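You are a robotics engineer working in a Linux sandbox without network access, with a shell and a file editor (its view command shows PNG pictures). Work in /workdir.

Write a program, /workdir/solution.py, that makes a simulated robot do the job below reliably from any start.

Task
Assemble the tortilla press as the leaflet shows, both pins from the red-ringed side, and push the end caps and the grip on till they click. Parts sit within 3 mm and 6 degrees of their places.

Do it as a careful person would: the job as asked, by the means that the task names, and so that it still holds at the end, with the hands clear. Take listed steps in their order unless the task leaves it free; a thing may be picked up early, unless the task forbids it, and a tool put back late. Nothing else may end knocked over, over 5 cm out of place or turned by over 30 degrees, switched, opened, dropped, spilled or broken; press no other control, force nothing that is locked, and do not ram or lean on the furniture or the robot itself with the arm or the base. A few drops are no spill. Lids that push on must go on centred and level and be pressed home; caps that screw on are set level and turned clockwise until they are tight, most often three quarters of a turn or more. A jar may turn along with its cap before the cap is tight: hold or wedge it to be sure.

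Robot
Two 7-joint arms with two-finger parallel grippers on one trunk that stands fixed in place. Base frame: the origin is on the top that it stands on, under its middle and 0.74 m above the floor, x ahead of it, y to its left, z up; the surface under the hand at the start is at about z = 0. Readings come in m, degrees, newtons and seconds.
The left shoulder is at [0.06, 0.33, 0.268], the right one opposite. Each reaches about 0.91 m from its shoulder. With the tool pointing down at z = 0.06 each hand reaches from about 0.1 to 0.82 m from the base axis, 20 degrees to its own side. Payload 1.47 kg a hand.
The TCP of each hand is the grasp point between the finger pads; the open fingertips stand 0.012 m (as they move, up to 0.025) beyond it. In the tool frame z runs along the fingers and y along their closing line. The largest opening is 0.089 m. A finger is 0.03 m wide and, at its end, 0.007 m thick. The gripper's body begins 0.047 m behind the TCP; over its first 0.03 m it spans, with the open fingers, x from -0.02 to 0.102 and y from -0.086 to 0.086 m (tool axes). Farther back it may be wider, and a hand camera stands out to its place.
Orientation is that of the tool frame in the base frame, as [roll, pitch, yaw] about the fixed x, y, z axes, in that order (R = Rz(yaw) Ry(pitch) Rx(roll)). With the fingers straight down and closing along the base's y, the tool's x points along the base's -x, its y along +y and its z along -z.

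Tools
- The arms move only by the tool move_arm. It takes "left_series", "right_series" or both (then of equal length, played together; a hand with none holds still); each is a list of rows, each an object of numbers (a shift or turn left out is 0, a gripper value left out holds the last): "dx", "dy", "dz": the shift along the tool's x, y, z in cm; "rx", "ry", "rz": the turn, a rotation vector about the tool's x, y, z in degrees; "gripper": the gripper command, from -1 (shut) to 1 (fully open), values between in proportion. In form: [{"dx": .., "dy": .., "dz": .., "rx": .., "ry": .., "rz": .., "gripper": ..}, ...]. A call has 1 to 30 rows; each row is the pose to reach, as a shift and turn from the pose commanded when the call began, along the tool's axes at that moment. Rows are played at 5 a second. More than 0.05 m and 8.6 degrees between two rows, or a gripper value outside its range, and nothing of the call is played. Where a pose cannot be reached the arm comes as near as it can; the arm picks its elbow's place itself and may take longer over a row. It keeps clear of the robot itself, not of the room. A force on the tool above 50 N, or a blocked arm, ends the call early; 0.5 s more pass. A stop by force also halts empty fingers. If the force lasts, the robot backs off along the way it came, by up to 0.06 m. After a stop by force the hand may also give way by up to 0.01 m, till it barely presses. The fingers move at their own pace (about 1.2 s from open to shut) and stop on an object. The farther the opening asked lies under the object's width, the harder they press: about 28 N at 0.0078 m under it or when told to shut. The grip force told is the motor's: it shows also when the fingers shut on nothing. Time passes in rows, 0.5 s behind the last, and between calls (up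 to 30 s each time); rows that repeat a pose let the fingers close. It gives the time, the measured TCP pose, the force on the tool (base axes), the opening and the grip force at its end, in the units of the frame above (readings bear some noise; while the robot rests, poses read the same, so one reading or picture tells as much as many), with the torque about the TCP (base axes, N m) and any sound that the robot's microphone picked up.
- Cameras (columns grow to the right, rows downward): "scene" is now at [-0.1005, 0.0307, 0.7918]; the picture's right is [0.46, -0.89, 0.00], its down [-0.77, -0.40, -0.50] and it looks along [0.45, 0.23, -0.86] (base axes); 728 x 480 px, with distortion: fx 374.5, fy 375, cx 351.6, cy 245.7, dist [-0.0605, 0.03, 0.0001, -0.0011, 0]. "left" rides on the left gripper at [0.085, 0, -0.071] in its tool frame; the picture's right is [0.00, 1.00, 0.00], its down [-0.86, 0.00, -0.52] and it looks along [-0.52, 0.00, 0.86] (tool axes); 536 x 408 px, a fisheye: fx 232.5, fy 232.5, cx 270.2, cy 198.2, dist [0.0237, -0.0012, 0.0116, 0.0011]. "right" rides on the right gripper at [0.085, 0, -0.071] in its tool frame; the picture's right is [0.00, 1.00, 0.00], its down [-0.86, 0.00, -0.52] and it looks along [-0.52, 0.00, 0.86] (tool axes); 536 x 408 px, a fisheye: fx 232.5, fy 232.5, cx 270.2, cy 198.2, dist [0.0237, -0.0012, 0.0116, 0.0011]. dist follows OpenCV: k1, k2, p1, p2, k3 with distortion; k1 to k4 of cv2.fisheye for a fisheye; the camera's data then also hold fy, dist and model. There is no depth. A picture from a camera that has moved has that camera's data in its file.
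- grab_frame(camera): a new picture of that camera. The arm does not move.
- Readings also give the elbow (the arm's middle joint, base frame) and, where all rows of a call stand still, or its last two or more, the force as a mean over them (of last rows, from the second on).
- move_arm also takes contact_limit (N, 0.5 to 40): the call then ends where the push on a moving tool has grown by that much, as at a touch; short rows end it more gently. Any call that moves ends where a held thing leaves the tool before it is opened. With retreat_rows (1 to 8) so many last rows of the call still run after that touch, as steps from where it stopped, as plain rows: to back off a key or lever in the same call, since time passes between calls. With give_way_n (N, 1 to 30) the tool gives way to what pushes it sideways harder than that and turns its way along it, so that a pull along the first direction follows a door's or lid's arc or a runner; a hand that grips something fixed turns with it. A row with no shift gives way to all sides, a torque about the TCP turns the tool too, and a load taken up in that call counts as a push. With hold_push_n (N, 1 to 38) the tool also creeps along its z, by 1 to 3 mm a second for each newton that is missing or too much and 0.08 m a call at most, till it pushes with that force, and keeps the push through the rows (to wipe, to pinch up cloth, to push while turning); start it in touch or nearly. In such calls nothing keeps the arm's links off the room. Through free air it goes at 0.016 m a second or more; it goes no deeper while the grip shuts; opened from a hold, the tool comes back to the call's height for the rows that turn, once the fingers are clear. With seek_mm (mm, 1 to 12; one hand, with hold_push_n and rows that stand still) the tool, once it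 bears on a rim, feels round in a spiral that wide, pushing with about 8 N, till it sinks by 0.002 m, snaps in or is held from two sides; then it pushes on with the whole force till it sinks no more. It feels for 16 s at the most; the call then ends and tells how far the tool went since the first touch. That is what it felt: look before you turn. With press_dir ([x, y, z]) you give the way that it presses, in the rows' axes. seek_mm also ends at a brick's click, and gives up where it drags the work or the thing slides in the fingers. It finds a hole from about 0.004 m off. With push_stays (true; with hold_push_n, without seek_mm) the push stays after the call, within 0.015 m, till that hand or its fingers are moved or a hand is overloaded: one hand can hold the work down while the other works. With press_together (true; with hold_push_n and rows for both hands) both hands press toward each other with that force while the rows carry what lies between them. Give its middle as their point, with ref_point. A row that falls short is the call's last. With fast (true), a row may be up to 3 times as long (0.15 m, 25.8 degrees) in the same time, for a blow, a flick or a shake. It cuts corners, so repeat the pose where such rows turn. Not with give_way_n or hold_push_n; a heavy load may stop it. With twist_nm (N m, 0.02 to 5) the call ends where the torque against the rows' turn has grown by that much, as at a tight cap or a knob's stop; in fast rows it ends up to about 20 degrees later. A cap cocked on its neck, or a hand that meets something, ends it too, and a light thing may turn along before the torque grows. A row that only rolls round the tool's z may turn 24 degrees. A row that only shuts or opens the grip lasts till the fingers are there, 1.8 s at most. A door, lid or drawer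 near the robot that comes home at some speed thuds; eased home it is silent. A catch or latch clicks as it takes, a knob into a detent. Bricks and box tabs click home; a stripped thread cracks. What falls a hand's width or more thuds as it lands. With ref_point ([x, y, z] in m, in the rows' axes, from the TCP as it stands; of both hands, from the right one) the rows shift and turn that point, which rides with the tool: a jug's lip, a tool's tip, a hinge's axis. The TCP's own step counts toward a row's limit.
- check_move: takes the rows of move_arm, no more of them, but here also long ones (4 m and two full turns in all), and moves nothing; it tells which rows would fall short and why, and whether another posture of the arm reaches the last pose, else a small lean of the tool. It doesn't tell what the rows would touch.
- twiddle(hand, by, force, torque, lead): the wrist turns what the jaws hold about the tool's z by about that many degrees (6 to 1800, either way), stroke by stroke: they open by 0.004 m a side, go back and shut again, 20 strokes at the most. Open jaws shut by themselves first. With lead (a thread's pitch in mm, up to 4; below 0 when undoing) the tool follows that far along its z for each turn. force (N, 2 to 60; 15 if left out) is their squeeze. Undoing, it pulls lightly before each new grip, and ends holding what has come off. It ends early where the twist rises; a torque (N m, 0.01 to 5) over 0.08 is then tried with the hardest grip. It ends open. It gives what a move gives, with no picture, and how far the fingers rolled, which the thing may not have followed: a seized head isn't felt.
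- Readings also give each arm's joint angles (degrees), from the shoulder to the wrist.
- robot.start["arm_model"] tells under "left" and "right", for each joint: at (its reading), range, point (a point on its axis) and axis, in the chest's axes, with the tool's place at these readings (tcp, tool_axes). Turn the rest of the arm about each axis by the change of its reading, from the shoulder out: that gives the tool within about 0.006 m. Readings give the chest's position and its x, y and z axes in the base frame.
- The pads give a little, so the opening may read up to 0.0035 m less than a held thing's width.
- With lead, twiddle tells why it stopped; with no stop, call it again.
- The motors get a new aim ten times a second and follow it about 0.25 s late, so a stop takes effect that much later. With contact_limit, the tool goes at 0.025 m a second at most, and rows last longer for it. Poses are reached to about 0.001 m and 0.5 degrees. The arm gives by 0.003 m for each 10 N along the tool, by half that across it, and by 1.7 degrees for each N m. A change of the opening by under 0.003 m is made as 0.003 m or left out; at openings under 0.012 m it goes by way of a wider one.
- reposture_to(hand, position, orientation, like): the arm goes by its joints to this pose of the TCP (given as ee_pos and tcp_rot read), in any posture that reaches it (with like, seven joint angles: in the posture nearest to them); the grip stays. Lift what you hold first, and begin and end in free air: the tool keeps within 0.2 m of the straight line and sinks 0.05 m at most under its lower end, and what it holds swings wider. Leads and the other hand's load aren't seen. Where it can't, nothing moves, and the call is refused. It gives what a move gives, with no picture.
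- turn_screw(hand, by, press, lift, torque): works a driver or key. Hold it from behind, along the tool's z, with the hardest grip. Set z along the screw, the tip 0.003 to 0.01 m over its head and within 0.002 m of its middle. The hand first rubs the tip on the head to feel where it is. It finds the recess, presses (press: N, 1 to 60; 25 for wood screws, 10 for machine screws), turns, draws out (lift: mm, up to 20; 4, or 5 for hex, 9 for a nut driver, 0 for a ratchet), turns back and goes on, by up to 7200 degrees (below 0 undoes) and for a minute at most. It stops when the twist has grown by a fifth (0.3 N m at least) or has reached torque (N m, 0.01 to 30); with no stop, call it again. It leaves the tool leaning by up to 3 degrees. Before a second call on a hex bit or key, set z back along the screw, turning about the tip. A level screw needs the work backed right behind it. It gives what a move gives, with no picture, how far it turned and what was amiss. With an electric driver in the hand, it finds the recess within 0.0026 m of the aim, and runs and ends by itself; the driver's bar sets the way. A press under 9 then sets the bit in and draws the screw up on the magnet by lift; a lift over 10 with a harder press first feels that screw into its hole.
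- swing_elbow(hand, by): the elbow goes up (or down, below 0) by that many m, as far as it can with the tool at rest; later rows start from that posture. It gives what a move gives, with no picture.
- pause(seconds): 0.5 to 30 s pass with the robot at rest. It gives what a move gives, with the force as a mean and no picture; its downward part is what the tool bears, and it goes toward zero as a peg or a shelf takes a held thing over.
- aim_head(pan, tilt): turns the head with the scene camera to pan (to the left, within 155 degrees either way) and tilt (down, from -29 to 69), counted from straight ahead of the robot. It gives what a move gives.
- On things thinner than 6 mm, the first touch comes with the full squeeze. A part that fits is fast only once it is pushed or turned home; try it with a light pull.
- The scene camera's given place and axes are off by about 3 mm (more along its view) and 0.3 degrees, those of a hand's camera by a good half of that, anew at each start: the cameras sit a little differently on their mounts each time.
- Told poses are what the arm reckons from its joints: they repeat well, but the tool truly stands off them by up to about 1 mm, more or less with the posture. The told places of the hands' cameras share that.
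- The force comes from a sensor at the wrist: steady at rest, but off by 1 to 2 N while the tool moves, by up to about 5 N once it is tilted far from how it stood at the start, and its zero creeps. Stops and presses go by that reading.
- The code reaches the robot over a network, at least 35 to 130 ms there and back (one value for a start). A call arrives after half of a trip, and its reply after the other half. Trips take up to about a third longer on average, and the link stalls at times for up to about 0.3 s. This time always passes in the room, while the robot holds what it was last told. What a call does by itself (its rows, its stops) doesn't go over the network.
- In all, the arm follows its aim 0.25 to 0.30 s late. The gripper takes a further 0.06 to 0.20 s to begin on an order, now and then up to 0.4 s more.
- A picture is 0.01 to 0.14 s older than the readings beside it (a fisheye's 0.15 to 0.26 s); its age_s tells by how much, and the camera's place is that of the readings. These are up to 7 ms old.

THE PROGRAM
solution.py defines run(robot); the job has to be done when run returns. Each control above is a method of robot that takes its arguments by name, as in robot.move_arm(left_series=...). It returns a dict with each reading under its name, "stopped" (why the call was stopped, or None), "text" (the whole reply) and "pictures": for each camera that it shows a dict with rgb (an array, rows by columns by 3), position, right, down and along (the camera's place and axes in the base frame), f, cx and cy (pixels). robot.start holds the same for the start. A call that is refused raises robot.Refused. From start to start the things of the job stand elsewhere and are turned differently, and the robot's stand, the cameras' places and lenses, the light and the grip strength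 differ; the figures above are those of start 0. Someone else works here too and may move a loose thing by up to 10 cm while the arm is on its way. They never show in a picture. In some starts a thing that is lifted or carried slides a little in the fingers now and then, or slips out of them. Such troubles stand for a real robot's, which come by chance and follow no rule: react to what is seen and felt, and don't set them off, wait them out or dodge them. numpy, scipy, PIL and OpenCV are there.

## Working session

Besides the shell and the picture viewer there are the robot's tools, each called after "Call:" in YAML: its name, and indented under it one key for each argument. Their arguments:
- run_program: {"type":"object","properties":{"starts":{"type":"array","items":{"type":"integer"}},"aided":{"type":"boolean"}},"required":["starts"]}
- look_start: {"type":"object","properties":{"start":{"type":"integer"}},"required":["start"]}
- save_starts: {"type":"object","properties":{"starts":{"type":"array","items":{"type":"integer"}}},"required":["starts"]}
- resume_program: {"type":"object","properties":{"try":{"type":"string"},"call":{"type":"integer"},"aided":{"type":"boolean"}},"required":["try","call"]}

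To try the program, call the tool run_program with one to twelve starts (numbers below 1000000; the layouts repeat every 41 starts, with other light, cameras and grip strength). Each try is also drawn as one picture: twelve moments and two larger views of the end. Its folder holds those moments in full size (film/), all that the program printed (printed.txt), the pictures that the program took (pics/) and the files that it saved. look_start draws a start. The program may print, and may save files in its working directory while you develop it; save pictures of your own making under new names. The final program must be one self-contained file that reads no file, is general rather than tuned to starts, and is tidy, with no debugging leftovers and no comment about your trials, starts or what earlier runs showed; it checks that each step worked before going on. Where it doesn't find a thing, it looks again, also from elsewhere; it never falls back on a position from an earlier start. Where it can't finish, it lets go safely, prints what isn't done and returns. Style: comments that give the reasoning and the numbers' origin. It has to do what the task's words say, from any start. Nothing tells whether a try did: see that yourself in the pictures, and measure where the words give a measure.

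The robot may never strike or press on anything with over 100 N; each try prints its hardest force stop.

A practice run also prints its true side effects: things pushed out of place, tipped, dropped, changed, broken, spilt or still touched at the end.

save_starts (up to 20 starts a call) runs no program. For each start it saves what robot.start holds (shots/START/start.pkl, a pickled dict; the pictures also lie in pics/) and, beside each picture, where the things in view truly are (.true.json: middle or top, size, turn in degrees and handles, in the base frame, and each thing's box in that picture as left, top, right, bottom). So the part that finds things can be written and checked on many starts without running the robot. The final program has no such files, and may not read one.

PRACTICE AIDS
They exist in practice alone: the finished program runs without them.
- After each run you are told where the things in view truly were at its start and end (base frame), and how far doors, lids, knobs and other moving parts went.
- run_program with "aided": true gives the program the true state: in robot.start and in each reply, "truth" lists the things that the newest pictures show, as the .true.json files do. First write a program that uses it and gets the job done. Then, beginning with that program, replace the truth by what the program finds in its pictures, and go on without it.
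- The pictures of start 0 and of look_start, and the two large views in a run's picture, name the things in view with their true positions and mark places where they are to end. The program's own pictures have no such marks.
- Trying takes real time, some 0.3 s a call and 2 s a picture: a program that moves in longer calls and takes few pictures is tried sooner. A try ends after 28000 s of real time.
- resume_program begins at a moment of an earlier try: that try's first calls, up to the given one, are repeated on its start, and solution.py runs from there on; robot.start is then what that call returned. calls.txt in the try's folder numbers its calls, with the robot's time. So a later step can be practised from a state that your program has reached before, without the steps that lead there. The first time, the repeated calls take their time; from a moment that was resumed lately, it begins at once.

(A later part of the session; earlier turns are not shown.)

```bash
cd /workdir; for s in 21 30 38; do echo "== $s"; cut -c1-190 runs/022_start$s/trace.txt | head -90; done; cat tools/recorder.py
```

```text
== 21
   #16 search base(373.1 -150.1 0.0 | 0.0 0.0 -43.5); liner(541.3 -251.6 0.0 | 0.0 0.0 -135.3); plate(234.9 46.6 0.0 | 0.0 0.0 47.1); lever(262.9 261.0 8.0 | 0.0 0.0 -50.0); grip(47.6 188.1 
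#16 t=32.6 inspect lever
   #18 search lever(254.3 264.0 8.0 | 0.0 0.0 -49.5)
#18 t=46.6 pick lever right lean 12 at (254.3 264.0 8.0 | 0.0 0.0 -49.5)
   #22 track lever True 0.89/0.89/0.89 n=182 d=(0.9 -0.5 0.0 | 0.0 0.0 -0.4)
   #23 t=63.9 r lim=6 F=[-0.4, 0.4, -0.4] w=0.0255 
#26 t=67.5 roll_over right
   swing {'hand': 'left', 'by': 0.2241602981328203} [33.2, -72.3, -70.4, 167.2, -20.6, 66.3, -174.9]
   #32 t=86.6 l lim=6 F=[-0.2, 0.1, 0.0] w=0.0319 
#36 t=91.7 lay left
   swing {'hand': 'left', 'by': 0.05788989896297547} [53.4, -23.0, -30.4, 165.0, -19.2, 36.6, -139.3]
   #40 track lever held True 0.18/0.35/0.67 n=103 d=(0.0 3.0 18.7 | 0.7 -0.0 0.0)
   #41 t=101.5 l lim=4 F=[-0.3, 0.2, 0.9] w=0.0159 TOUCH
   #42 t=102.5 l lim=4 F=[0.4, 0.4, 1.4] w=0.0159 TOUCH
   lowered to 15.5
ON ITS SIDE NOW
#44 t=105.1 recover 
#45 t=106.5 inspect base
   #47 search base(372.9 -149.9 0.0 | 0.0 0.0 -43.6)
   #47 track base True 0.69/0.69/0.69/0.69/0.31 n=460 d=(-0.0 0.0 0.0 | 0.0 0.0 0.0)
#47 t=108.7 inspect lever
   #49 search lever MISSING
#49 t=112.7 find lever
   #51 search lever MISSING
   swing {'hand': 'left', 'by': 0.0804065606545385} [-31.9, -77.2, -7.7, 169.4, -7.3, 87.8, -123.9]
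   #69 search lever(237.7 193.6 8.0 | 0.0 0.0 89.8)
   #71 search lever(239.0 202.1 8.0 | 0.0 0.0 90.0)
#71 t=155.5 pick lever left lean 0 at (239.0 202.1 8.0 | 0.0 0.0 90.0)
   #73 track lever True 0.52/0.52/0.51 n=171 d=(1.9 0.4 0.0 | 0.0 0.0 -0.2)
   #74 t=161.4 l lim=6 F=[-0.2, 0.1, -0.1] w=0.0255 
#77 t=164.9 roll_over left
   swing {'hand': 'left', 'by': 0.11600206270936114} [54.2, -56.2, -74.6, 169.1, -13.6, 40.2, -175.1]
   #82 t=179.2 r lim=6 F=[0.8, -1.3, -0.5] w=0.0319 
#86 t=184.3 lay right
   #90 track lever held True 0.86/0.86/0.88 n=117 d=(0.3 0.1 0.4 | 0.3 0.0 -0.1)
   #91 t=198.7 r lim=4 F=[0.1, 0.1, 0.7] w=0.0119 TOUCH
   lowered to 0.2
#93 t=201.4 inspect lever
   #95 search lever(236.1 202.4 8.0 | 0.0 0.0 89.8)
#95 t=202.9 pick lever left lean 0 at (236.1 202.4 8.0 | 0.0 0.0 89.8)
   #98 track lever True 0.95/0.95/0.95 n=168 d=(-0.5 -0.7 0.0 | 0.0 0.0 0.2)
   #99 t=216.1 l lim=6 F=[-0.4, 0.1, -0.2] w=0.0264 
#102 t=219.7 recover 
#103 t=221.2 lay left
   #105 track lever held True 0.88/0.88/0.88 n=114 d=(-0.1 0.4 -0.2 | -0.0 0.0 0.0)
   #106 t=226.4 l lim=4 F=[-0.6, 0.0, 0.2] w=0.0119 TOUCH
   lowered to 0.3
END calls=108 t=229.1 cpu=29
== 30
   #8 t=18.5 l lim=None F=[-0.3, -0.1, -0.5] w=0.0888 left hand out of reach, approached as far as the arm can=row 5 (row 5: the arm would meet the robot's body; short by 0.011 m and 1.0 deg
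   #17 search base(374.2 -204.6 0.0 | 0.0 0.0 -43.9); liner(517.0 -339.1 0.0 | 0.0 0.0 -128.4); plate(218.4 -59.8 0.0 | 0.0 0.0 -47.7); lever(204.7 102.9 8.0 | 0.0 0.0 -42.7); grip(139.3 197
#17 t=39.1 inspect lever
   #19 search lever(199.4 106.8 8.0 | 0.0 0.0 -42.4)
#19 t=52.8 pick lever left lean 0 at (199.4 106.8 8.0 | 0.0 0.0 -42.4)
   swing {'hand': 'left', 'by': 0.0922131842538908} [43.6, -20.3, 32.8, 162.5, 18.5, 36.3, 107.2]
   #22 track lever True 0.93/0.93/0.93 n=169 d=(-0.7 0.8 0.0 | 0.0 0.0 -0.1)
   #23 t=62.8 l lim=6 F=[0.0, 0.0, -0.8] w=0.026 
#26 t=66.4 roll_over left
   #29 t=76.8 r lim=6 F=[1.3, 0.7, -0.8] w=0.032 
#33 t=81.8 lay right
   #37 track lever held True 0.50/0.50/0.83 n=124 d=(1.2 -0.3 22.7 | 5.5 0.0 -0.4)
   #38 t=101.7 r lim=4 F=[0.2, -0.5, 0.0] w=0.0161 TOUCH
   #39 t=102.7 r lim=4 F=[0.4, 0.0, 0.5] w=0.0161 TOUCH
   lowered to 9.3
ON ITS SIDE NOW
#41 t=105.2 recover 
#42 t=106.6 inspect base
   #44 search base(372.2 -206.3 0.0 | 0.0 0.0 -43.8)
   #44 track base True 0.74/0.74/0.74/0.74/0.32 n=460 d=(-0.0 0.0 0.3 | 0.0 0.0 -0.0)
#44 t=109.2 inspect lever
   #46 search lever MISSING
#46 t=115.1 find lever
   #48 search lever(234.4 -315.7 8.0 | 0.0 0.0 45.7)
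   #50 search lever MISSING
#50 t=120.3 find lever
   #52 search lever(234.2 -316.0 8.0 | 0.0 0.0 45.7)
   #54 search lever MISSING
#54 t=125.6 find lever
   #56 search lever(234.5 -316.2 8.0 | 0.0 0.0 45.7)
#56 t=128.2 pick lever right lean 12 at (234.5 -316.2 8.0 | 0.0 0.0 45.7)
   #58 track lever True 0.44/0.43/0.43 n=184 d=(-0.0 2.2 0.0 | 0.0 0.0 -0.2)
   #59 t=135.7 r lim=6 F=[-0.7, 0.3, 0.0] w=0.026 
#62 t=139.2 roll_over right
Mishap: the hands can't meet to turn the lever
#62 t=139.2 recover 
#63 t=141.5 recover 
#63 t=141.5 lay right
   #65 track lever held True 0.32/0.30/0.77 n=114 d=(0.1 -1.7 17.8 | -1.4 0.0 0.2)
   #66 t=146.5 r lim=4 F=[-1.4, 1.0, 1.1] w=0.0161 TOUCH
   #67 t=147.6 r lim=4 F=[-0.6, 0.2, 1.1] w=0.0161 TOUCH
   lowered to 16.5
#69 t=150.2 pick lever right lean 12 at (232.9 -314.7 8.0 | 0.0 0.0 45.4)
   #71 track lever True 0.45/0.45/0.45 n=184 d=(1.0 1.6 0.0 | 0.0 0.0 -0.3)
   #72 t=155.0 r lim=6 F=[-0.5, 0.3, 0.0] w=0.0265 
#75 t=158.8 roll_over right
Mishap: the hands can't meet to turn the lever
#75 t=158.8 recover 
#76 t=160.9 lay right
   #78 track lever held True 0.31/0.31/0.78 n=114 d=(0.1 -1.9 17.4 | -1.8 0.0 0.2)
   #79 t=165.8 r lim=4 F=[-0.7, 0.5, 0.0] w=0.0161 TOUCH
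   #80 t=166.9 r lim=4 F=[-1.1, 0.6, 1.4] w=0.0161 TOUCH
   lowered to 16.4
#82 t=169.8 pick lever right lean 12 at (232.6 -312.9 8.0 | 0.0 0.0 45.1)
   #84 track lever True 0.40/0.40/0.40 n=184 d=(0.4 1.8 0.0 | 0.0 0.0 -0.1)
   #85 t=174.7 r lim=6 F=[-0.7, 0.3, -0.1] w=0.0265 
#88 t=178.2 roll_over right
Mishap: the hands can't meet to turn the lever
#88 t=178.2 recover 
#89 t=180.3 recover 
#89 t=180.3 lay right
   #91 track lever held True 0.31/0.28/0.78 n=113 d=(0.1 -2.2 17.1 | -2.0 0.0 0.2)
   #92 t=185.2 r lim=4 F=[-0.9, 0.2, 1.2] w=0.0161 TOUCH
   #93 t=186.3 r lim=4 F=[-0.9, 0.6, -0.7] w=0.0161 TOUCH
   lowered to 16.5
#95 t=189.0 pick lever right lean 12 at (231.6 -311.3 8.0 | 0.0 0.0 45.1)
   #97 track lever True 0.44/0.45/0.45 n=184 d=(0.9 1.7 0.0 | 0.0 0.0 -0.4)
   #98 t=193.8 r lim=6 F=[-0.6, 0.3, 0.2] w=0.0265 
#101 t=197.5 roll_over right
Mishap: the hands can't meet to turn the lever
#101 t=197.5 recover 
#102 t=199.6 lay right
   #104 track lever held True 0.29/0.27/0.77 n=113 d=(0.1 -2.7 15.6 | -3.0 0.0 0.2)
   #105 t=204.5 r lim=4 F=[-1.1, 0.8, -0.1] w=0.0161 TOUCH
   #106 t=205.5 r lim=4 F=[-0.7, 0.7, -0.1] w=0.0161 TOUCH
   lowered to 16.3
#108 t=207.9 pick lever right lean 12 at (231.0 -309.5 8.0 | 0.0 0.0 44.6)
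   #110 track lever True 0.52/0.44/0.45 n=184 d=(-1.5 1.3 0.0 | 0.0 0.0 0.3)
   #111 t=212.7 r lim=6 F=[-0.7, 0.4, 0.1] w=0.0265 
#114 t=216.2 roll_over right
Mishap: the hands can't meet to turn the lever
#114 t=216.2 recover 
#115 t=218.4 recover 
#115 t=218.4 lay right
   #117 track lever held True 0.26/0.29/0.75 n=113 d=(-0.0 -2.7 16.0 | -2.8 0.0 0.3)
   #118 t=223.2 r lim=4 F=[-0.3, 0.7, 0.2] w=0.0161 TOUCH
   #119 t=224.3 r lim=4 F=[-0.6, 0.9, -0.6] w=0.0161 TOUCH
   lowered to 16.5
#121 t=226.8 pick lever right lean 12 at (229.0 -309.7 8.0 | 0.0 0.0 45.0)
   #123 track lever True 0.44/0.45/0.45 n=185 d=(0.5 2.0 0.0 | 0.0 0.0 -0.5)
== 38
   #8 search base(337.9 246.5 0.0 | 0.0 0.0 -92.2); liner(296.2 42.5 0.0 | 0.0 0.0 -179.5); plate(274.6 476.7 0.0 | 0.0 0.0 -92.2); lever(331.0 593.0 8.0 | 0.0 0.0 -89.4); grip(257.3 657.2 1
#8 t=11.9 inspect lever
   #10 search lever(330.6 593.4 8.0 | 0.0 0.0 -89.4)
#10 t=24.1 pick lever left lean 0 at (330.6 593.4 8.0 | 0.0 0.0 -89.4)
   #12 track lever True 0.94/0.94/0.94 n=186 d=(-0.6 0.8 0.0 | 0.0 0.0 -0.1)
   #13 t=33.2 l lim=6 F=[-0.1, -0.2, 0.0] w=0.0264 
#16 t=36.9 roll_over left
   #18 t=43.7 l lim=None F=[-0.8, 0.0, 0.0] w=0.0 LEFT
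CRASH <run_path>.Mishap: the lever slipped out of the fingers
Traceback (most recent call last):
  File "solution.py", line 2148, in run
    _run(_Recorder(robot))
    ~~~~^^^^^^^^^^^^^^^^^^
  File "solution.py", line 2022, in run
    Job(robot).assemble()
    ~~~~~~~~~~~~~~~~~~~^^
  File "solution.py", line 2035, in assemble
    self.roll_over(self.arms[side])
    ~~~~~~~~~~~~~~^^^^^^^^^^^^^^^^^
  File "solution.py", line 2100, in outer
    r = inner(self, *a, **k)
  File "solution.py", line 1685, in roll_over
    arm.go(giving)
    ~~~~~~^^^^^^^^
  File "solution.py", line 1066, in go
    self.travel(poses, opening)
    ~~~~~~~~~~~^^^^^^^^^^^^^^^^
  File "solution.py", line 1069, in travel
    if not self.follow(poses, opening):
           ~~~~~~~~~~~^^^^^^^^^^^^^^^^
  File "solution.py", line 950, in follow
    raise Mishap(f"the {part.name} slipped out of the fingers")
<run_path>.Mishap: the lever slipped out of the fingers

END calls=18 t=43.7 cpu=13


# ---- development only ----
import pickle as _pickle, time as _time, traceback as _tb
_TRACE, _MISHAPS, _print = [], [], print
def print(*a, **k):
    line = " ".join(map(str, a)); _TRACE.append(line)
    if line.startswith("Mishap") and _JOB: _LOG.append(("note", {"n": _REC["n"], "text": line, "state": _state()}, {}))
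    if line.startswith("Mishap"): _MISHAPS.append(line[8:].replace("the ", ""))
    if line.startswith("END"): _print("; ".join(f"{m} x{_MISHAPS.count(m)}" for m in dict.fromkeys(_MISHAPS))[:300])
    if line.startswith(("END", "Not done", "CRASH", "The ")): _print(line[:50 if line[0] == "N" else 150])
_LOG, _REC = [], {"truth": None, "n": 0, "t": 0}


_JOB = []
def _state():
    job = _JOB[0]; room = job.room
    return {"things": [(t.name, None if t.offset is None else t.pose, t.carrier and getattr(t.carrier, "side", "base"), t.inspected) for t in [room.leaflet, room.rest, room.base] + room.parts],
            "table": room.table and (room.table.frame, room.table.half), "arms": {s: (a.pose, a.gripping) for s, a in job.arms.items()}, "mounts": dict(job.sight.mounts)}
_job_init = Job.__init__
def _job(self, robot):
    _job_init(self, robot); _JOB[:] = [self]
Job.__init__ = _job


class _Recorder:
    def __init__(self, robot):
        self._robot, self.start, self.Refused = robot, robot.start, robot.Refused
        _LOG.append(("start", {}, robot.start))

    def __getattr__(self, name):
        def call(**kw):
            try:
                reply = getattr(self._robot, name)(**kw)
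            except self.Refused as e:
                _LOG.append((name, kw, {"refused": str(e)})); print("   REFUSED", name, e)
                raise
            _LOG.append((name, kw, reply)); _REC["n"] += 1
            _REC["t"] = reply.get("time_s", _REC["t"])
            odd = {k: str(v)[:150] for k, v in reply.items() if v and ("reach" in k or "short" in k or k in ("stopped", "heard"))}
            if name == "move_arm":
                side = "left" if "left_series" in kw else "right"
                if odd or "contact_limit" in kw:
                    print(f"   #{_REC['n']} t={_REC['t']} {side[0]} lim={kw.get('contact_limit')} F={reply[side+'_wrist_force']} w={reply[side+'_opening']}", " ".join("TOUCH" if "as was asked" in v else "LEFT" if "left the tool" in v else f"{k}={v}" for k, v in odd.items()))
            elif name == "swing_elbow": print("   swing", kw, reply[kw["hand"] + "_joint angles"])
            return reply
        return call


def _show(T):
    return "(%.1f %.1f %.1f | %.1f %.1f %.1f)" % (*(T[:3, 3] * 1000), *Rotation.from_matrix(T[:3, :3]).as_euler("xyz", True))


def _trace(cls, name, after=None):
    inner = getattr(cls, name)
    def outer(self, *a, **k):
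        label = " ".join(x.name if isinstance(x, Thing) else x.side if isinstance(x, Arm) else "" for x in a).strip()
        if after is None: print(f"#{_REC['n']} t={_REC['t']} {name} {label}")
        r = inner(self, *a, **k)
        if after is not None: after(self, r, *a)
        return r
    setattr(cls, name, outer)


_fits = []
_fit_init = Fit.__init__
def _fit(self, *a, **k):
    _fit_init(self, *a, **k); _fits.append(self); del _fits[4:-1]
Fit.__init__ = _fit
_track = Sight.track
def _track2(self, thing, picture, *a, **k):
    T = thing.pose; del _fits[:]; r = _track(self, thing, picture, *a, **k)
    _LOG.append(("track", {"name": thing.name, "n": _REC["n"], "before": T, "after": thing.pose, "frame": picture.frame, "held": isinstance(thing.carrier, Arm), "screens": [(t.name, t.pose) for t in self.room.things if t is not thing], "blind": np.packbits(picture.blind), "ok": r, "scores": [f.score for f in _fits], "hand": getattr(thing.carrier, "side", None) and thing.carrier.pose}, {}))
    print(f"   #{_REC['n']} track {thing.name}{' held' if isinstance(thing.carrier, Arm) else ''} {r} {'/'.join('%.2f' % f.score for f in _fits)} n={_fits[-1].count:.0f} d={_show(inv(T) @ thing.pose)}")
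    return r
Sight.track = _track2
def _searched(self, r, things, *a):
    print(f"   #{_REC['n']} search", "; ".join(t.name + (" MISSING" if t in r else _show(t.pose)) for t in things))
_trace(Sight, "search", _searched)
_trace(Sight, "hole", lambda self, r, *a: print("   hole", r) if r is not None else None)
_unwind = Arm.unwind
def _unwind2(self):
    j = self.reading("joint angles"); _unwind(self)
    if abs(j[2]) > 100 and not self.gripping: print(f"   #{_REC['n']} unwind", self.side, j, self.reading("joint angles"))
Arm.unwind = _unwind2
_holds = Seat.holds
def _holds2(self, part):
    r = _holds(self, part); print("   seated", part.name, r, _show(inv(self.pose) @ part.offset)); return r
Seat.holds = _holds2
_trace(Job, "lower", lambda self, r, *a: print("   lowered to %.1f" % (r * 1000)))
_trace(Job, "slide", lambda self, r, *a: print("   short by %.1f" % (r * 1000)))
_pick = Job.pick
def _pick2(self, arm, part, G, *a):
    print(f"#{_REC['n']} t={_REC['t']} pick {part.name} {arm.side} lean {np.degrees(np.arccos(-G[2, 2])):.0f} at {_show(part.pose)}")
    return _pick(self, arm, part, G, *a)
Job.pick = _pick2
for _c, _ns in ((Job, "lay present click_cap make_reachable recover"), (Sight, "find inspect")):
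    for _n in _ns.split():
        if hasattr(_c, _n): _trace(_c, _n)
_run = run


def run(robot):
    np.set_printoptions(precision=4, suppress=True, linewidth=200)
    t = _time.process_time()
    try:
        _run(_Recorder(robot))
    except Exception:
        print("CRASH", _tb.format_exc().splitlines()[-1]); print(_tb.format_exc())
    finally:
        print(f"END calls={_REC['n']} t={_REC['t']} cpu={_time.process_time() - t:.0f}")
        for _, _, r in _LOG:
            for d in (r.get("pictures") or {}).values():
                if not isinstance(d["rgb"], bytes): d["rgb"] = cv2.imencode(".png", np.ascontiguousarray(d["rgb"]))[1].tobytes()
        open("trace.txt", "w").write("\n".join(_TRACE) + "\n")
        with open("log.pkl", "wb") as f:
            _pickle.dump(_LOG, f)


if "_TEST" in globals(): _TEST()
```

```bash
cd /workdir; cat src/i_plan.py
```

```text
# ----------------------------------------------------------------------------
# Planning: which hand and grasp for each step, and where the press has to stand for them
# ----------------------------------------------------------------------------

HOVER = 0.05 * UP       # above a grasp: the fingertips are then clear of all loose parts


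class Seat:
    """Where a part belongs in the press's frame, and where it stands off before it goes in (mm)."""

    def __init__(self, kind, place, stand_off, yaw=0):
        self.kind, self.pose = kind, pose(np.array(place) * MM) @ turn("z", yaw)
        self.stand_off = np.array(stand_off) * MM
        # It arrives with its underside at 85 mm, clear of the tall ears' 72 mm.
        self.arrival = self.stand_off + UP * (0.085 - self.pose[2, 3] - self.stand_off[2] - kind.shape.low[2])

    def at(self, T):
        """The same seat, aimed for a little otherwise."""
        seat = copy.copy(self)
        seat.pose = T
        return seat

    def outward(self, press):
        return press[:3, :3] @ self.stand_off

    def holds(self, part):
        """Whether the part is in the seat, with a margin for the measuring to the 3 mm and 6 degrees allowed."""
        off = apply(part.offset, self.kind.middle) - apply(self.pose, self.kind.middle)
        return np.hypot(*off[:2]) < 2.3 * MM and gap(part.offset, self.pose)[1] < 4

    def way(self, press):
        return np.array([press @ moved(self.pose, by) for by in (self.arrival, self.stand_off, 0 * UP, HOVER)])


LINER_SEAT = Seat(LINERS, (0, 0, 24), (0, 0, 10))
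PLATE_SEAT = Seat(PLATES, (0, 0, 28), (0, 0, 26))
LEVER_SEAT = Seat(LEVERS, (0, 115, 62), (0, 0, 24))
GRIP_SEAT = Seat(GRIPS, (0, -59, 62), (0, -68, 0), 90)
PIN_SEATS = [Seat(PINS, np.add(hinge, (22.7, 0, 0.3)), (68, 0, 0)) for hinge in (HINGE, PIVOT)]
CAP_SEATS = [Seat(CAPS, np.add(hinge, (-23, 0, 0)), (-22, 0, 0)) for hinge in (HINGE, PIVOT)]
SEATS = [LINER_SEAT, PLATE_SEAT, LEVER_SEAT, GRIP_SEAT] + PIN_SEATS + CAP_SEATS

# Tool poses in the press's frame: the wide open jaws over a pin's head and its cap; the jaws on
# a tall ear, to hold the press; the jaws on the far tongue, to draw it along.
SQUEEZES = [grasps(hinge, [90, -90], (0, 12, -12, 24, -24), 9, 83) for hinge in (HINGE, PIVOT)]
HOLDS = [G for x in (26, -26) for G in grasps(np.add(PIVOT, (x, 0, 0)), [0, 180], (0, 12, -12, 24), 8, 21)]
TOWS = grasps((0, 112, 19), [90, -90], [0], 7, 44)
HOLD_OPENING, TOW_OPENING = 0.035, 0.062


def leaning(poses):
    """A cost for the fingers' lean: upright grasps have the most pad on the part."""
    return 4 * (1 + np.asarray(poses)[..., 2, 2])


class Planner:
    def __init__(self, room):
        self.room = room

    def picking(self, side, part, grasps, places):
        """The cost of gripping the part, per place where it might lie and per grasp."""
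        poses = np.reshape(places, (-1, 1, 4, 4)) @ np.array(grasps)
        strain = self.room.strain(side, [poses, pose(HOVER) @ poses], part.kind.opening,
                                  [part, self.room.rest] + (self.room.press if part.carrier else []))
        return strain.max(0) + leaning(grasps)

    def seating(self, side, seat):
        """The cost of bringing a part to its seat, per fitting grasp."""
        poses = seat.way(self.room.base.pose)[:, None] @ np.array(seat.kind.fitting)
        cost = self.room.strain(side, poses, seat.kind.opening, self.room.press).max(0)
        if seat is GRIP_SEAT and np.isfinite(cost).any():
            cost += self.holding(side, poses[2]).min(1)
        return cost

    def working(self, side, tools, opening):
        """The cost of each of the tool poses at the press."""
        poses = self.room.base.pose @ np.array(tools)
        return self.room.strain(side, [poses, pose(HOVER) @ poses], opening, self.room.press).max(0) + leaning(tools)

    def holding(self, side, poses):
        """The cost of each hold for the other hand, per pose of this one."""
        other = OTHER[side]
        free = apart(Posture(side, poses, GRIPS.opening).balls(),
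                     Posture(other, self.room.base.pose @ np.array(HOLDS), HOLD_OPENING).balls()) - 0.03
        return self.working(other, HOLDS, HOLD_OPENING) + np.where(free > 0, ramp(free, 0.04), np.inf)

    def direct(self, part, seat):
        """The ways to take the part straight to its seat, as (cost, side, grasp), the best first."""
        ways = []
        for side in SHOULDER:
            costs = self.picking(side, part, part.kind.fitting, part.pose)[0] + self.seating(side, seat)
            ways += [(cost, side, G) for cost, G in zip(costs, part.kind.fitting) if np.isfinite(cost)]
        return sorted(ways, key=lambda way: way[0])

    def spots(self, part):
        """Free places on the table for the part, the nearest first."""
        table = self.room.table
        places = np.array([table.frame @ part.kind.lying(x, y, yaw)
                           for x in np.arange(-table.half[0], table.half[0], 0.05)
                           for y in np.arange(-table.half[1], table.half[1], 0.05) for yaw in range(0, 360, 45)])
        places = places[np.argsort(np.linalg.norm(places[:, :2, 3] - part.pose[:2, 3], axis=1))]
        for batch in np.array_split(places, 20):
            hulls = part.shape.hull @ batch[:, :3, :3].transpose(0, 2, 1) + batch[:, None, :3, 3]
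            free = batch[self.room.distance(hulls, [part]).min(1) > 0.035]
            if len(free):
                yield free

    def resting_place(self, side, part):
        """Where to put the load down: where it came from, or else nearby."""
        G = [inv(part.offset)]
        if part.home is not None and self.picking(side, part, G, pose(0.004 * UP) @ part.home).min() < 4:
            return part.home
        for places in self.spots(part):
            costs = self.picking(side, part, G, pose(0.006 * UP) @ places)[:, 0]
            if costs.min() < leaning(part.offset) + 0.5:
                return places[costs.argmin()]
        raise Mishap(f"there is no room to lay the {part.name} down")

    def lay_aside(self, part, seat, holds):
        """Where to lay the part with one of the holds (cost, side, grasp), so that it can go
        straight to its seat from there. Gives (cost, side, grasp, place), or None."""
        seating, best = {side: self.seating(side, seat) for side in SHOULDER}, (np.inf,)
        for rank, places in enumerate(self.spots(part)):
            if best[0] < 0.1 * rank + min(hold[0] for hold in holds) + min(map(min, seating.values())) + 0.2:
                break
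            onward = np.min([(self.picking(side, part, part.kind.fitting, places) + seating[side]).min(1)
                             for side in SHOULDER], 0)
            places, onward = places[np.isfinite(onward)], onward[np.isfinite(onward)]
            for cost, side, G in holds if len(places) else ():
                costs = cost + 0.1 * rank + onward + self.picking(side, part, [G], places)[:, 0]
                if costs.min() < best[0]:
                    best = costs.min(), side, G, places[costs.argmin()]
        return best if np.isfinite(best[0]) else None

    def handover(self, side, part):
        """A free spot over which the other hand can take the lever by its other flanks, both hands leaning
        by 45 degrees. Gives the two tool poses and the lever's pose as the other hand has it."""
        G, other, opening = inv(part.offset), OTHER[side], part.kind.opening
        # The fingers are 30 mm wide; they keep 25 mm apart on the bar.
        y = apply(G, 0.02 * UP)[1] / MM
        takes = grasps((0, y - 55 if y > -100 else y + 55, 0), [90, -90], [0], 5, 12)
        for places in self.spots(part):
            ways = []
            for roll, H in itertools.product((45, -45), takes):
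                held, taken = (pose(0.1 * UP) @ places @ turn("y", angle) for angle in (-roll, roll))
                costs = self.room.strain(side, held @ G, opening) + self.room.strain(
                    other, [taken @ H, taken @ H @ shift(z=-0.05)], opening).max(0)
                ways += [(cost, A @ G, B @ H, B) for cost, A, B in zip(costs, held, taken) if cost < 0.5]
            for _, giving, taking, T in sorted(ways, key=lambda way: way[0]):
                if apart(Posture(side, giving, opening).balls(), Posture(other, taking, opening).balls()) > 0.01:
                    return giving, taking, T
        raise Mishap("the hands can't meet to turn the lever")

    def holds(self, part):
        """All the ways to lift the part, as (cost, side, grasp), the best first."""
        ways = [(cost, side, G) for side in SHOULDER
                for cost, G in zip(self.picking(side, part, part.kind.grasps, part.pose)[0], part.kind.grasps)]
        return sorted((way for way in ways if np.isfinite(way[0])), key=lambda way: way[0])

    def remaining(self, place, pickings, limit):
        """The cost of the steps from the first pin on, with the press at that place."""
        room, total = self.room, 0
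        with room.supposing():
            room.base.put(place)
            for k in (4, 6, 2, 5, 7, 3):
                part, seat = room.parts[k], SEATS[k]
                total += min((self.seating(side, seat) + pickings[part, side]).min() for side in SHOULDER)
                part.put(place @ seat.pose, room.base)
                if part.kind is CAPS:
                    total += min(self.working(side, SQUEEZES[k - 6], OPEN).min() for side in SHOULDER)
                if total > limit:
                    return np.inf
        return total

    def work_place(self):
        """If the arms can't do the rest well where the press stands: the side, the tool pose
        on the press and the press's poses on the way to a better place. Else None."""
        start = self.room.base.pose
        # A part that can't go straight to its seat has to be laid down between. A pin could roll away then.
        pickings = {(part, side): np.minimum(self.picking(side, part, part.kind.fitting, part.pose)[0],
                                             4 if part.kind is PINS else 0.5)
                    for part in self.room.parts[2:] for side in SHOULDER}
        best, way = self.remaining(start, pickings, np.inf), None
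        moves = [(2 + 6 * np.hypot(x, y) + abs(yaw) / 60, moved(start @ turn("z", yaw), (x, y, 0)))
                 for x in np.arange(-0.2, 0.21, 0.04) for y in np.arange(-0.28, 0.29, 0.04)
                 for yaw in range(-90, 91, 15)]
        for cost, goal in sorted(moves, key=lambda move: move[0]):
            if cost >= best:
                break
            if not self.stands_free([goal]):
                continue
            cost += self.remaining(goal, pickings, best - cost)
            if cost < best:
                strain, *tow = self.tow(goal)
                if cost + strain < best:
                    best, way = cost + strain, tow
        return way

    def stands_free(self, places):
        hull = np.vstack([apply(inv(self.room.base.pose) @ t.pose, t.shape.hull[::2]) for t in self.room.press])
        return self.room.distance(np.array([apply(T, hull) for T in places]), self.room.press).min() > 0.012

    def tow(self, goal):
        """Drawn by its far tongue, the press turns about a point 40 mm to the other side of its middle,
        like a cart. So it is turned, moved along its y and turned again; the jaws then bear no twist."""
        base, start, axle = self.room.base, self.room.base.pose, shift(0, -0.04, 0)
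        a, b = start @ axle, goal @ axle
        course = wrap(2 * (heading(b[:2, 3] - a[:2, 3]) - heading(a[:2, 1]))) / 2 if gap(a, b)[0] > 0.01 else 0
        stations = [a, a @ turn("z", course), pose(b[:3, 3], (a @ turn("z", course))[:3, :3]), b]
        places = [start] + [T @ inv(axle) for A, B in zip(stations, stations[1:]) for T in steps(A, B, 0.01, 4)]
        best = np.inf, None, None, places
        if self.stands_free(places[3::2]):
            for side, G in itertools.product(SHOULDER, TOWS):
                poses = np.array(places) @ G
                with self.room.supposing():
                    base.put(shift(0, 0, -1))
                    cost = self.room.strain(side, [poses, pose(HOVER) @ poses], TOW_OPENING).max()
                if cost < best[0] and np.ptp(Posture(side, poses).roll) < 180:
                    best = cost, side, G, places
        return best
```

```bash
cd /workdir; cat src/h_arm.py src/g_room.py
```

```text
# ----------------------------------------------------------------------------
# Moving the arms
# ----------------------------------------------------------------------------

class Link:
    """The robot's calls and its latest readings."""

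    def __init__(self, robot):
        self.robot, self.readings, self.heard = robot, dict(robot.start), ""

    def call(self, name, **arguments):
        try:
            reply = getattr(self.robot, name)(**arguments)
        except self.robot.Refused as refusal:
            raise Mishap(f"{name} was refused: {refusal}") from None
        self.readings.update(reply)
        self.heard += reply.get("heard") or ""
        return reply


class Arm:
    """One arm. Rows count from the commanded pose, which is carried along in `pose`: readings are
    noisier than the arm's moves, so they only take over where a move didn't end as asked."""

    def __init__(self, link, room, side):
        self.link, self.room, self.side = link, room, side
        self.other = self.load = self.way_out = None
        self.gripping = False
        self.pose = self.measured

    def reading(self, name):
        return self.link.readings[f"{self.side}_{name}"]

    @property
    def measured(self):
        return pose(self.reading("ee_pos"), Rotation.from_euler("xyz", self.reading("tcp_rot"), True).as_matrix())

    @property
    def opening(self):
        return self.reading("opening")

    @property
    def push(self):
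        return float(np.linalg.norm(self.reading("wrist_force")))

    @property
    def posture(self):
        return Posture(self.side, self.pose, self.opening, self.reading("elbow"))

    def rows(self, poses, opening=None):
        rows = []
        for D in inv(self.pose) @ np.array(poses):
            values = np.r_[100 * D[:3, 3], np.degrees(rotvec(D))].tolist()
            rows.append(dict(zip(("dx", "dy", "dz", "rx", "ry", "rz"), values)))
            if opening is not None:
                rows[-1]["gripper"] = float(np.clip(2 * opening / OPEN - 1, -1, 1))
        return {f"{self.side}_series": rows}

    def follow(self, poses, opening=None, **options):
        """Plays the poses and tells whether the tool got to the last one."""
        for k in range(0, len(poses), 30):
            batch = poses[k:k + 30]
            reply = self.link.call("move_arm", **self.rows(batch, opening), **options)
            # Under load the arm gives by up to 0.6 mm and 0.1 degrees for each newton.
            distance, angle = gap(self.measured, batch[-1])
            arrived = not reply["stopped"] and distance < 0.006 + 0.6 * MM * self.push and angle < 3 + 0.1 * self.push
            self.pose = batch[-1] if arrived else self.measured
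            if self.load and self.opening < self.load.kind.width - 5 * MM:
                part, self.load, self.gripping = self.load, None, False
                part.put(part.kind.lying(*part.middle[:2], yaw_of(part.pose)))
                part.inspected = False
                raise Mishap(f"the {part.name} slipped out of the fingers")
            if not arrived:
                if not reply["stopped"]:
                    self.room.missed[self.side].append(poses[-1])
                return False
        return True

    def line(self, goal, step=0.02, **options):
        """Straight to the goal. Its repeat lets the arm, which lags, come to rest before a picture."""
        return self.follow(steps(self.pose, goal, step) + [goal], **options)

    def descend(self, goal, force):
        """Level to above the goal, then down to it, unless something is in the way."""
        above = moved(goal, max(self.pose[2, 3] - goal[2, 3] - 0.005, 0) * UP)
        poses = steps(self.pose, above, 0.005) + steps(above, goal, 0.005) + [goal]
        return self.follow(poses, contact_limit=force) or gap(self.pose, goal)[0] < 0.0025

    def lift(self, height):
        return self.line(moved(self.pose, height * UP))

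    def draw_back(self):
        """Back to where a slide began. Tells whether the load came along freely."""
        start, self.way_out = self.way_out, None
        return start is None or self.line(start, 0.004, contact_limit=10)

    def ease(self):
        """Gives way to what the hand pushes against, so that the arm doesn't spring when it lets go."""
        for _ in range(3):
            if self.push > 3:
                self.line(moved(self.pose, 0.5 * MM * np.array(self.reading("wrist_force"))), 0.004)

    def grip(self):
        self.follow([self.pose], 0)
        self.follow([self.pose])
        self.gripping = True
        return self.opening

    def release(self, opening):
        if self.load:
            self.load.put(self.load.pose)
        self.load, self.gripping, self.way_out = None, False, None
        self.follow([self.pose], opening)

    def polar(self, T, roll):
        """Radius, bearing and height from the arm's foot, and twist, lean and tilt. Moving evenly in these
        goes round the foot and winds the last joint the way that it can."""
        tilt, lean, yaw = Rotation.from_matrix((T @ turn("x", 180))[:3, :3]).as_euler("xyz", True)
        out = T[:2, 3] - SHOULDER[self.side][:2]
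        return np.array([np.hypot(*out), heading(out), T[2, 3], roll + wrap(yaw - heading(out) - roll), lean, tilt])

    def unpolar(self, radius, bearing, z, twist, lean=0, tilt=0):
        return flat(*SHOULDER[self.side][:2], bearing, z) @ upright((radius, 0, 0), twist, lean) @ turn("x", tilt)

    def detours(self, a, b):
        """Pairs of stations between two poses (as in `polar`): at several heights and radii, then at random."""
        for rise, radius in itertools.product((None, 0, 0.04, 0.09, 0.15, 0.22), (None, 0.32, 0.45)):
            ups = [a.copy(), b.copy()]
            for up in ups:
                up[2] = up[2] if rise is None else max(a[2], b[2]) + rise
                if radius:
                    up[0], up[4] = radius, up[4] if self.load else 0
            yield ups
        chance = np.random.default_rng(0)
        while True:
            ups = a + np.sort(chance.random((2, 6)), 0) * (b - a)
            ups[:, 0], ups[:, 2] = chance.uniform(0.2, 0.55, 2), max(a[2], b[2]) + chance.uniform(0, 0.2, 2)
            yield list(ups + chance.normal(0, (0, 10, 0, 20, 10, 0), (2, 6)))

    def route(self, goal, opening, avoid):
        """The shortest of some ways to the goal that keep their distance."""
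        a = self.polar(self.pose, self.reading("joint angles")[6] * (1 if self.side == "left" else -1))
        b = self.polar(goal, Posture(self.side, goal).roll[0])
        if abs(a[3] + wrap(b[3] - a[3])) < 188:
            b[3] = a[3] + wrap(b[3] - a[3])
        best, poses = np.inf, None
        for tried, ups in enumerate(itertools.islice(self.detours(a, b), 300)):
            if tried >= 18 and best < 100 + tried / 3:
                break
            way = [self.pose]
            for p, q in zip([a] + ups, ups + [b]):
                d = q - p
                length = np.linalg.norm((d[0], np.radians(d[1]) * max(p[0], q[0]), d[2]))
                count = int(np.ceil(max(length / 0.035, np.linalg.norm((d[1] + d[3], d[4], d[5])) / 7.5)))
                way += [self.unpolar(*(p + d * (k + 1) / count)) for k in range(count)]
            if len(way) < best:
                cost = len(way) + self.risk(way, opening, avoid)
                if cost < best:
                    best, poses = cost, way[1:] + [goal]
        if poses is None:
            self.room.missed[self.side].append(goal)
            raise Mishap(f"the {self.side} arm has no free way")
        return poses

    def risk(self, way, opening, avoid):
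        """A way should keep 25 mm off everything and 10 mm inside the reach, except near its ends."""
        posture = Posture(self.side, way, opening)
        free = self.room.clearance(posture, load=self.load)
        if avoid:
            free = np.minimum(free, apart(posture.balls(), self.other.posture.balls())[:, 0] - 0.02)
        risk, grown = 0, 0.01 * np.arange(len(way))
        for margin, wanted in ((free, 0.025), (posture.slack(), 0.01)):
            eased = np.minimum(margin[0] + grown, margin[-1] + grown[::-1])
            if (margin < np.minimum(eased - 0.012, 0.002)).any():
                return np.inf
            risk += 3000 * np.max(np.minimum(eased, wanted) - margin)
        return risk

    def go(self, goal, opening=None, then=()):
        """Through free air to the goal. The other arm steps aside, also for the poses to come."""
        with contextlib.suppress(Mishap):
            self.unwind()
        width = self.opening if opening is None else max(opening, self.opening)
        poses = self.route(goal, width, self.other.gripping)
        swept = Posture(self.side, poses[::2] + [goal] + list(then), width).balls()
        if not self.other.gripping and apart(swept, self.other.posture.balls()).min() < 0.05:
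            self.other.retire(swept, (0.26, 0.36), (0.16, 0.28))
        self.travel(poses, opening)

    def travel(self, poses, opening=None):
        if not self.follow(poses, opening):
            raise Mishap(f"the {self.side} hand didn't get where it should")
        # Turning the hand swings the elbow out, where the planning doesn't expect it.
        natural = Posture(self.side, self.pose)
        sunk = natural.elbow[0, 2] - self.reading("elbow")[2]
        if sunk > 0.04 and abs(natural.roll[0]) < 160:
            self.link.call("swing_elbow", hand=self.side, by=float(sunk))

    def retire(self, swept, radii, heights):
        """Goes to a free place nearby, at one of the radii and heights, away from what the other arm sweeps."""
        twist, outward = np.clip(self.posture.roll[0], -90, 90), np.sign(SHOULDER[self.side][1])
        # Farther inward than 60 degrees, the hand would be shut in behind the camera's pole.
        places = np.array([self.unpolar(radius, outward * bearing, z, twist)
                           for radius in radii for bearing in range(-60, 136, 15) for z in heights])
        free = apart(Posture(self.side, places, self.opening).balls(), swept).min(1)
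        cost = (self.room.strain(self.side, places, self.opening) + 10 * ramp(free, 0.1)
                + np.linalg.norm(places[:, :3, 3] - self.pose[:3, 3], axis=1))
        for k in np.argsort(cost)[:min(12, np.isfinite(cost).sum())]:
            with contextlib.suppress(Mishap):
                return self.travel(self.route(places[k], self.opening, True))
        raise Mishap(f"the {self.side} arm can't make way")

    def unwind(self):
        """While the upper arm stands upright, joints 1 and 3 may turn against each other, and end up half
        a turn off, near their ends. There (389 mm out, 160 mm up) they can be turned back with the hand still."""
        if abs(self.reading("joint angles")[2]) > 100 and not self.gripping:
            self.retire(self.other.posture.balls(), [0.389], [0.16])
            self.link.call("swing_elbow", hand=self.side, by=0.2)
            first, _, third, *others = self.reading("joint angles")
            self.link.call("reposture_to", hand=self.side, position=self.reading("ee_pos"),
                           orientation=self.reading("tcp_rot"), like=[wrap(first + third), 0, 0, *others])
            self.pose = self.measured


# ----------------------------------------------------------------------------
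# The things, how they are gripped, and the room that they leave for the arms
# ----------------------------------------------------------------------------

class Mishap(Exception):
    """A step went wrong in a way that another attempt may put right."""


def grasps(point, yaws, leans, depth, width):
    """Tool poses in a part's frame (mm), with the camera towards each of the yaws.

    The 30 mm wide pads reach `depth` below the point and, at the height of the part's flank,
    15 mm ahead of it, however they lean. That keeps them off the table and off the ears."""
    result = []
    for yaw, lean in itertools.product(yaws, leans):
        leaning, angle, rise = upright((0, 0, 0), 0, lean), np.radians(abs(lean)), depth + 4.5
        corner = apply(leaning, (np.copysign(15, lean), 0, fingertip(width * MM) / MM))
        ahead = rise * np.tan(angle) if lean >= 0 else min(rise / np.tan(angle), 30 * np.cos(angle))
        tcp = np.array([15 - ahead, 0, -depth]) - corner
        result.append(pose(np.array(point) * MM) @ turn("z", yaw) @ pose(tcp * MM) @ leaning)
    return result


class Kind:
    """A sort of part. `stances` are the ways it lies, first that on the bare table; `level` is the height
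    of its outline and `width` what the jaws read on it. With the `fitting` grasps the camera sees the end
    that has to go in; the `other` ones only serve to lay it somewhere handier."""

    def __init__(self, name, shape, colour=NOT_WOOD, stances=(np.eye(4),), level=0, width=0, fitting=(), other=()):
        self.name, self.shape, self.colour, self.stances = name, shape, colour, stances
        self.level, self.width = level * MM, width * MM
        self.fitting, self.grasps = list(fitting), list(fitting) + list(other)
        self.opening = self.width + 14 * MM
        # The middle of what shows in its colour, about which it is turned in a search.
        shown = np.vstack([s.corners for s in shape.solids if colour != RED or s.tone == "red"])
        self.middle = (shown.min(0) + shown.max(0)) / 2 * (1, 1, 0)
        self.size = np.ptp(shown, axis=0)[:2].min()

    def lying(self, x, y, yaw, stance=0):
        T = self.stances[stance]
        return flat(x, y, yaw) @ moved(T, -apply(T, self.middle) * (1, 1, 0))

    def turned(self, T, degrees):
        """T turned round on the spot."""
        spot = pose(apply(T, self.middle))
        return spot @ turn("z", degrees) @ inv(spot) @ T


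FORWARD, LEANS = (0, 12, 24, 35), (0, 12, -12, 24, -24, 35, -35)
BASES = Kind("base", BASE, level=24)
LINERS = Kind("liner", LINER, NOT_WOOD, [shift()], 3, 26, grasps((102, 0, 13), [180], LEANS, 8, 26),
              grasps((102, 0, 13), [0], LEANS, 8, 26))
# The plate weighs 5 N, so it is gripped over its centre of mass, 8 mm towards the lug.
PLATES = Kind("plate", PLATE, NOT_WOOD, [shift()], 4, 15.9, grasps((0, -8, 15), [-90, 90], LEANS, 8, 16))
LEVERS = Kind("lever", LEVER, NOT_WOOD, [shift(z=0.008)], 10, 12,
              grasps((0, -80, 0), [90], (0, 12, -12, 24, 35), 5, 12),
              [G for y in (-80, -130) for G in grasps((0, y, 0), [90, -90], FORWARD, 5, 12)])
# A pin lies level on its rest; on the table its tip sinks.
PINS = Kind("pin", PIN, RED, [shift(z=0.01) @ turn("y", -6.6), shift(z=0.0195)], 16, 19.3,
            grasps((17.5, 0, 0), [180], LEANS, 13, 20) + grasps((17.5, 0, 0), [180], FORWARD, 7.5, 20),
            grasps((9, 0, 0), [0], FORWARD, 7.5, 20))
# A cap lies with its mouth a little lowered.
CAPS = Kind("cap", CAP, BLACK, [shift(z=0.0097) @ turn("y", 3)], 10, 20.2,
            grasps((-17.5, 0, 0), [0], FORWARD, 6.5, 21), grasps((-9, 0, 0), [0, 90, 180, -90], FORWARD, 7, 21))
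GRIPS = Kind("grip", GRIP, BLACK, [shift(z=0.011)], 11, 22, grasps((-50, 0, 0), [0], (0, 12, -12, 24), 8, 21),
             grasps((-37, 0, 0), [0, 180], FORWARD, 8, 21))
LEAFLETS = Kind("leaflet", LEAFLET)
# The wooden rest under the pins, from the middle between their heads.
RESTS = Kind("pin rest", Shape([box((-53, -3), (-50, 50), (0, 22), "wood")], (), 10))


class Thing:
    """Something on the table, or riding on a carrier: a hand, or the base."""

    def __init__(self, kind, T=None):
        self.kind, self.name, self.shape = kind, kind.name, kind.shape
        self.carrier, self.offset = None, T
        # Whether it was seen from close by; whether it is on its way to its seat; where it was taken from.
        self.inspected, self.bound, self.home = False, False, None

    @property
    def pose(self):
        return self.offset if self.carrier is None else self.carrier.pose @ self.offset

    @property
    def middle(self):
        return apply(self.pose, self.kind.middle)

    def put(self, T, carrier=None):
        self.carrier, self.offset = carrier, T if carrier is None else inv(carrier.pose) @ T


def ramp(value, enough):
    """0 where there is enough, rising to 1 where there is nothing."""
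    return np.clip(1 - value / enough, 0, None) ** 2


class Room:
    BESIDE = 0.22       # what stands beside the table (a stove) may be this high

    def __init__(self):
        self.table, self.missed = None, {side: [] for side in SHOULDER}
        self.leaflet, self.rest, self.base = Thing(LEAFLETS), Thing(RESTS), Thing(BASES)
        self.parts = [Thing(kind) for kind in (LINERS, PLATES, LEVERS, GRIPS, PINS, PINS, CAPS, CAPS)]

    @property
    def things(self):
        return [t for t in [self.leaflet, self.rest, self.base] + self.parts if t.offset is not None]

    @property
    def press(self):
        return [self.base] + [part for part in self.parts if part.carrier is self.base]

    @property
    def standing(self):
        return [t for t in self.things if t.carrier in (None, self.base)]

    @contextlib.contextmanager
    def supposing(self):
        """Things that are moved in thought within this go back afterwards."""
        states = [(thing, thing.carrier, thing.offset) for thing in self.things]
        try:
            yield
        finally:
            for thing, carrier, offset in states:
                thing.carrier, thing.offset = carrier, offset

    def distance(self, points, but=()):
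        """How far points on the table are from its edge, the robot's feet and the things on it."""
        fixed = [(COLUMN, shift(*shoulder[:2])) for shoulder in SHOULDER.values()] + [(POLE, np.eye(4))]
        fixed += [(t.shape, t.pose) for t in self.standing if t not in but]
        return np.min([self.table.inside(points)] + [s.distance(apply(inv(T), points), 0.06) for s, T in fixed], 0)

    def clearance(self, posture, touching=(), load=None):
        """Per pose, the narrowest gap round the arm. Fingers may come close to the table and to the
        `touching` things."""
        middles, radii = posture.balls()
        if load is not None:
            hull = apply(load.offset, load.shape.hull) @ posture.poses[:, :3, :3].transpose(0, 2, 1)
            middles = np.concatenate([hull + posture.poses[:, None, :3, 3], middles], 1)
            radii = np.r_[np.zeros(hull.shape[1]), radii]
        tips = len(radii) - ARM_BALLS + FINGER_BALLS
        hand = len(radii) - ARM_BALLS + HAND_BALLS
        gaps = middles[..., 2] - radii
        gaps[:, :tips][gaps[:, :tips] > 1.5 * MM] = np.inf
        beside = np.maximum(self.table.inside(middles[:, :hand]), middles[:, :hand, 2] - self.BESIDE)
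        gaps[:, :hand] = np.minimum(gaps[:, :hand], beside - radii[:hand])
        gaps = np.minimum(gaps, self.table.from_wall(middles) - radii)
        # The robot keeps an arm 130 mm from the middle of the other's shoulder.
        for shoulder in SHOULDER.values():
            if shoulder is not posture.shoulder:
                gaps = np.minimum(gaps, np.linalg.norm(middles - shoulder, axis=-1) - radii - 0.127)
        solids = [(COLUMN, shift(*s[:2]), slice(hand if s is posture.shoulder else None)) for s in SHOULDER.values()]
        solids += [(POLE, np.eye(4), slice(None))]
        solids += [(t.shape, t.pose, slice(tips if t in touching else 0, None)) for t in self.standing]
        for shape, T, balls in solids:
            away = shape.distance(apply(inv(T), middles[:, balls]), radii[balls] + 0.03) - radii[balls]
            gaps[:, balls] = np.minimum(gaps[:, balls], away)
        return gaps.min(1)

    def strain(self, side, poses, opening, touching=()):
        """Per pose, how awkward it is: 0 if easy, about 1 at some limit, infinite beyond it."""
        shape, poses = np.shape(poses)[:-2], np.reshape(poses, (-1, 4, 4))
        posture = Posture(side, poses, opening)
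        slack, cost = posture.slack(), np.full(len(poses), np.inf)
        able = slack > 0
        if able.any():
            free = self.clearance(Posture(side, poses[able], opening), touching) - 3 * MM
            cost[able] = np.where(free > 0, ramp(free, 0.014), np.inf)
        # Where the arm has failed to get once, it is sent again only for want of another way.
        for T in self.missed[side]:
            cost += 4 * ((np.linalg.norm(poses[:, :3, 3] - T[:3, 3], axis=1) < 0.03)
                         & (np.sum(poses[:, :3, :3] * T[:3, :3], (1, 2)) > 1 + 2 * np.cos(np.radians(10))))
        # The last joint ends at 175 degrees; beyond it the elbow has to swing out.
        return (cost + ramp(slack, 0.03) + ramp(180 - np.abs(posture.roll), 25)).reshape(shape)
```

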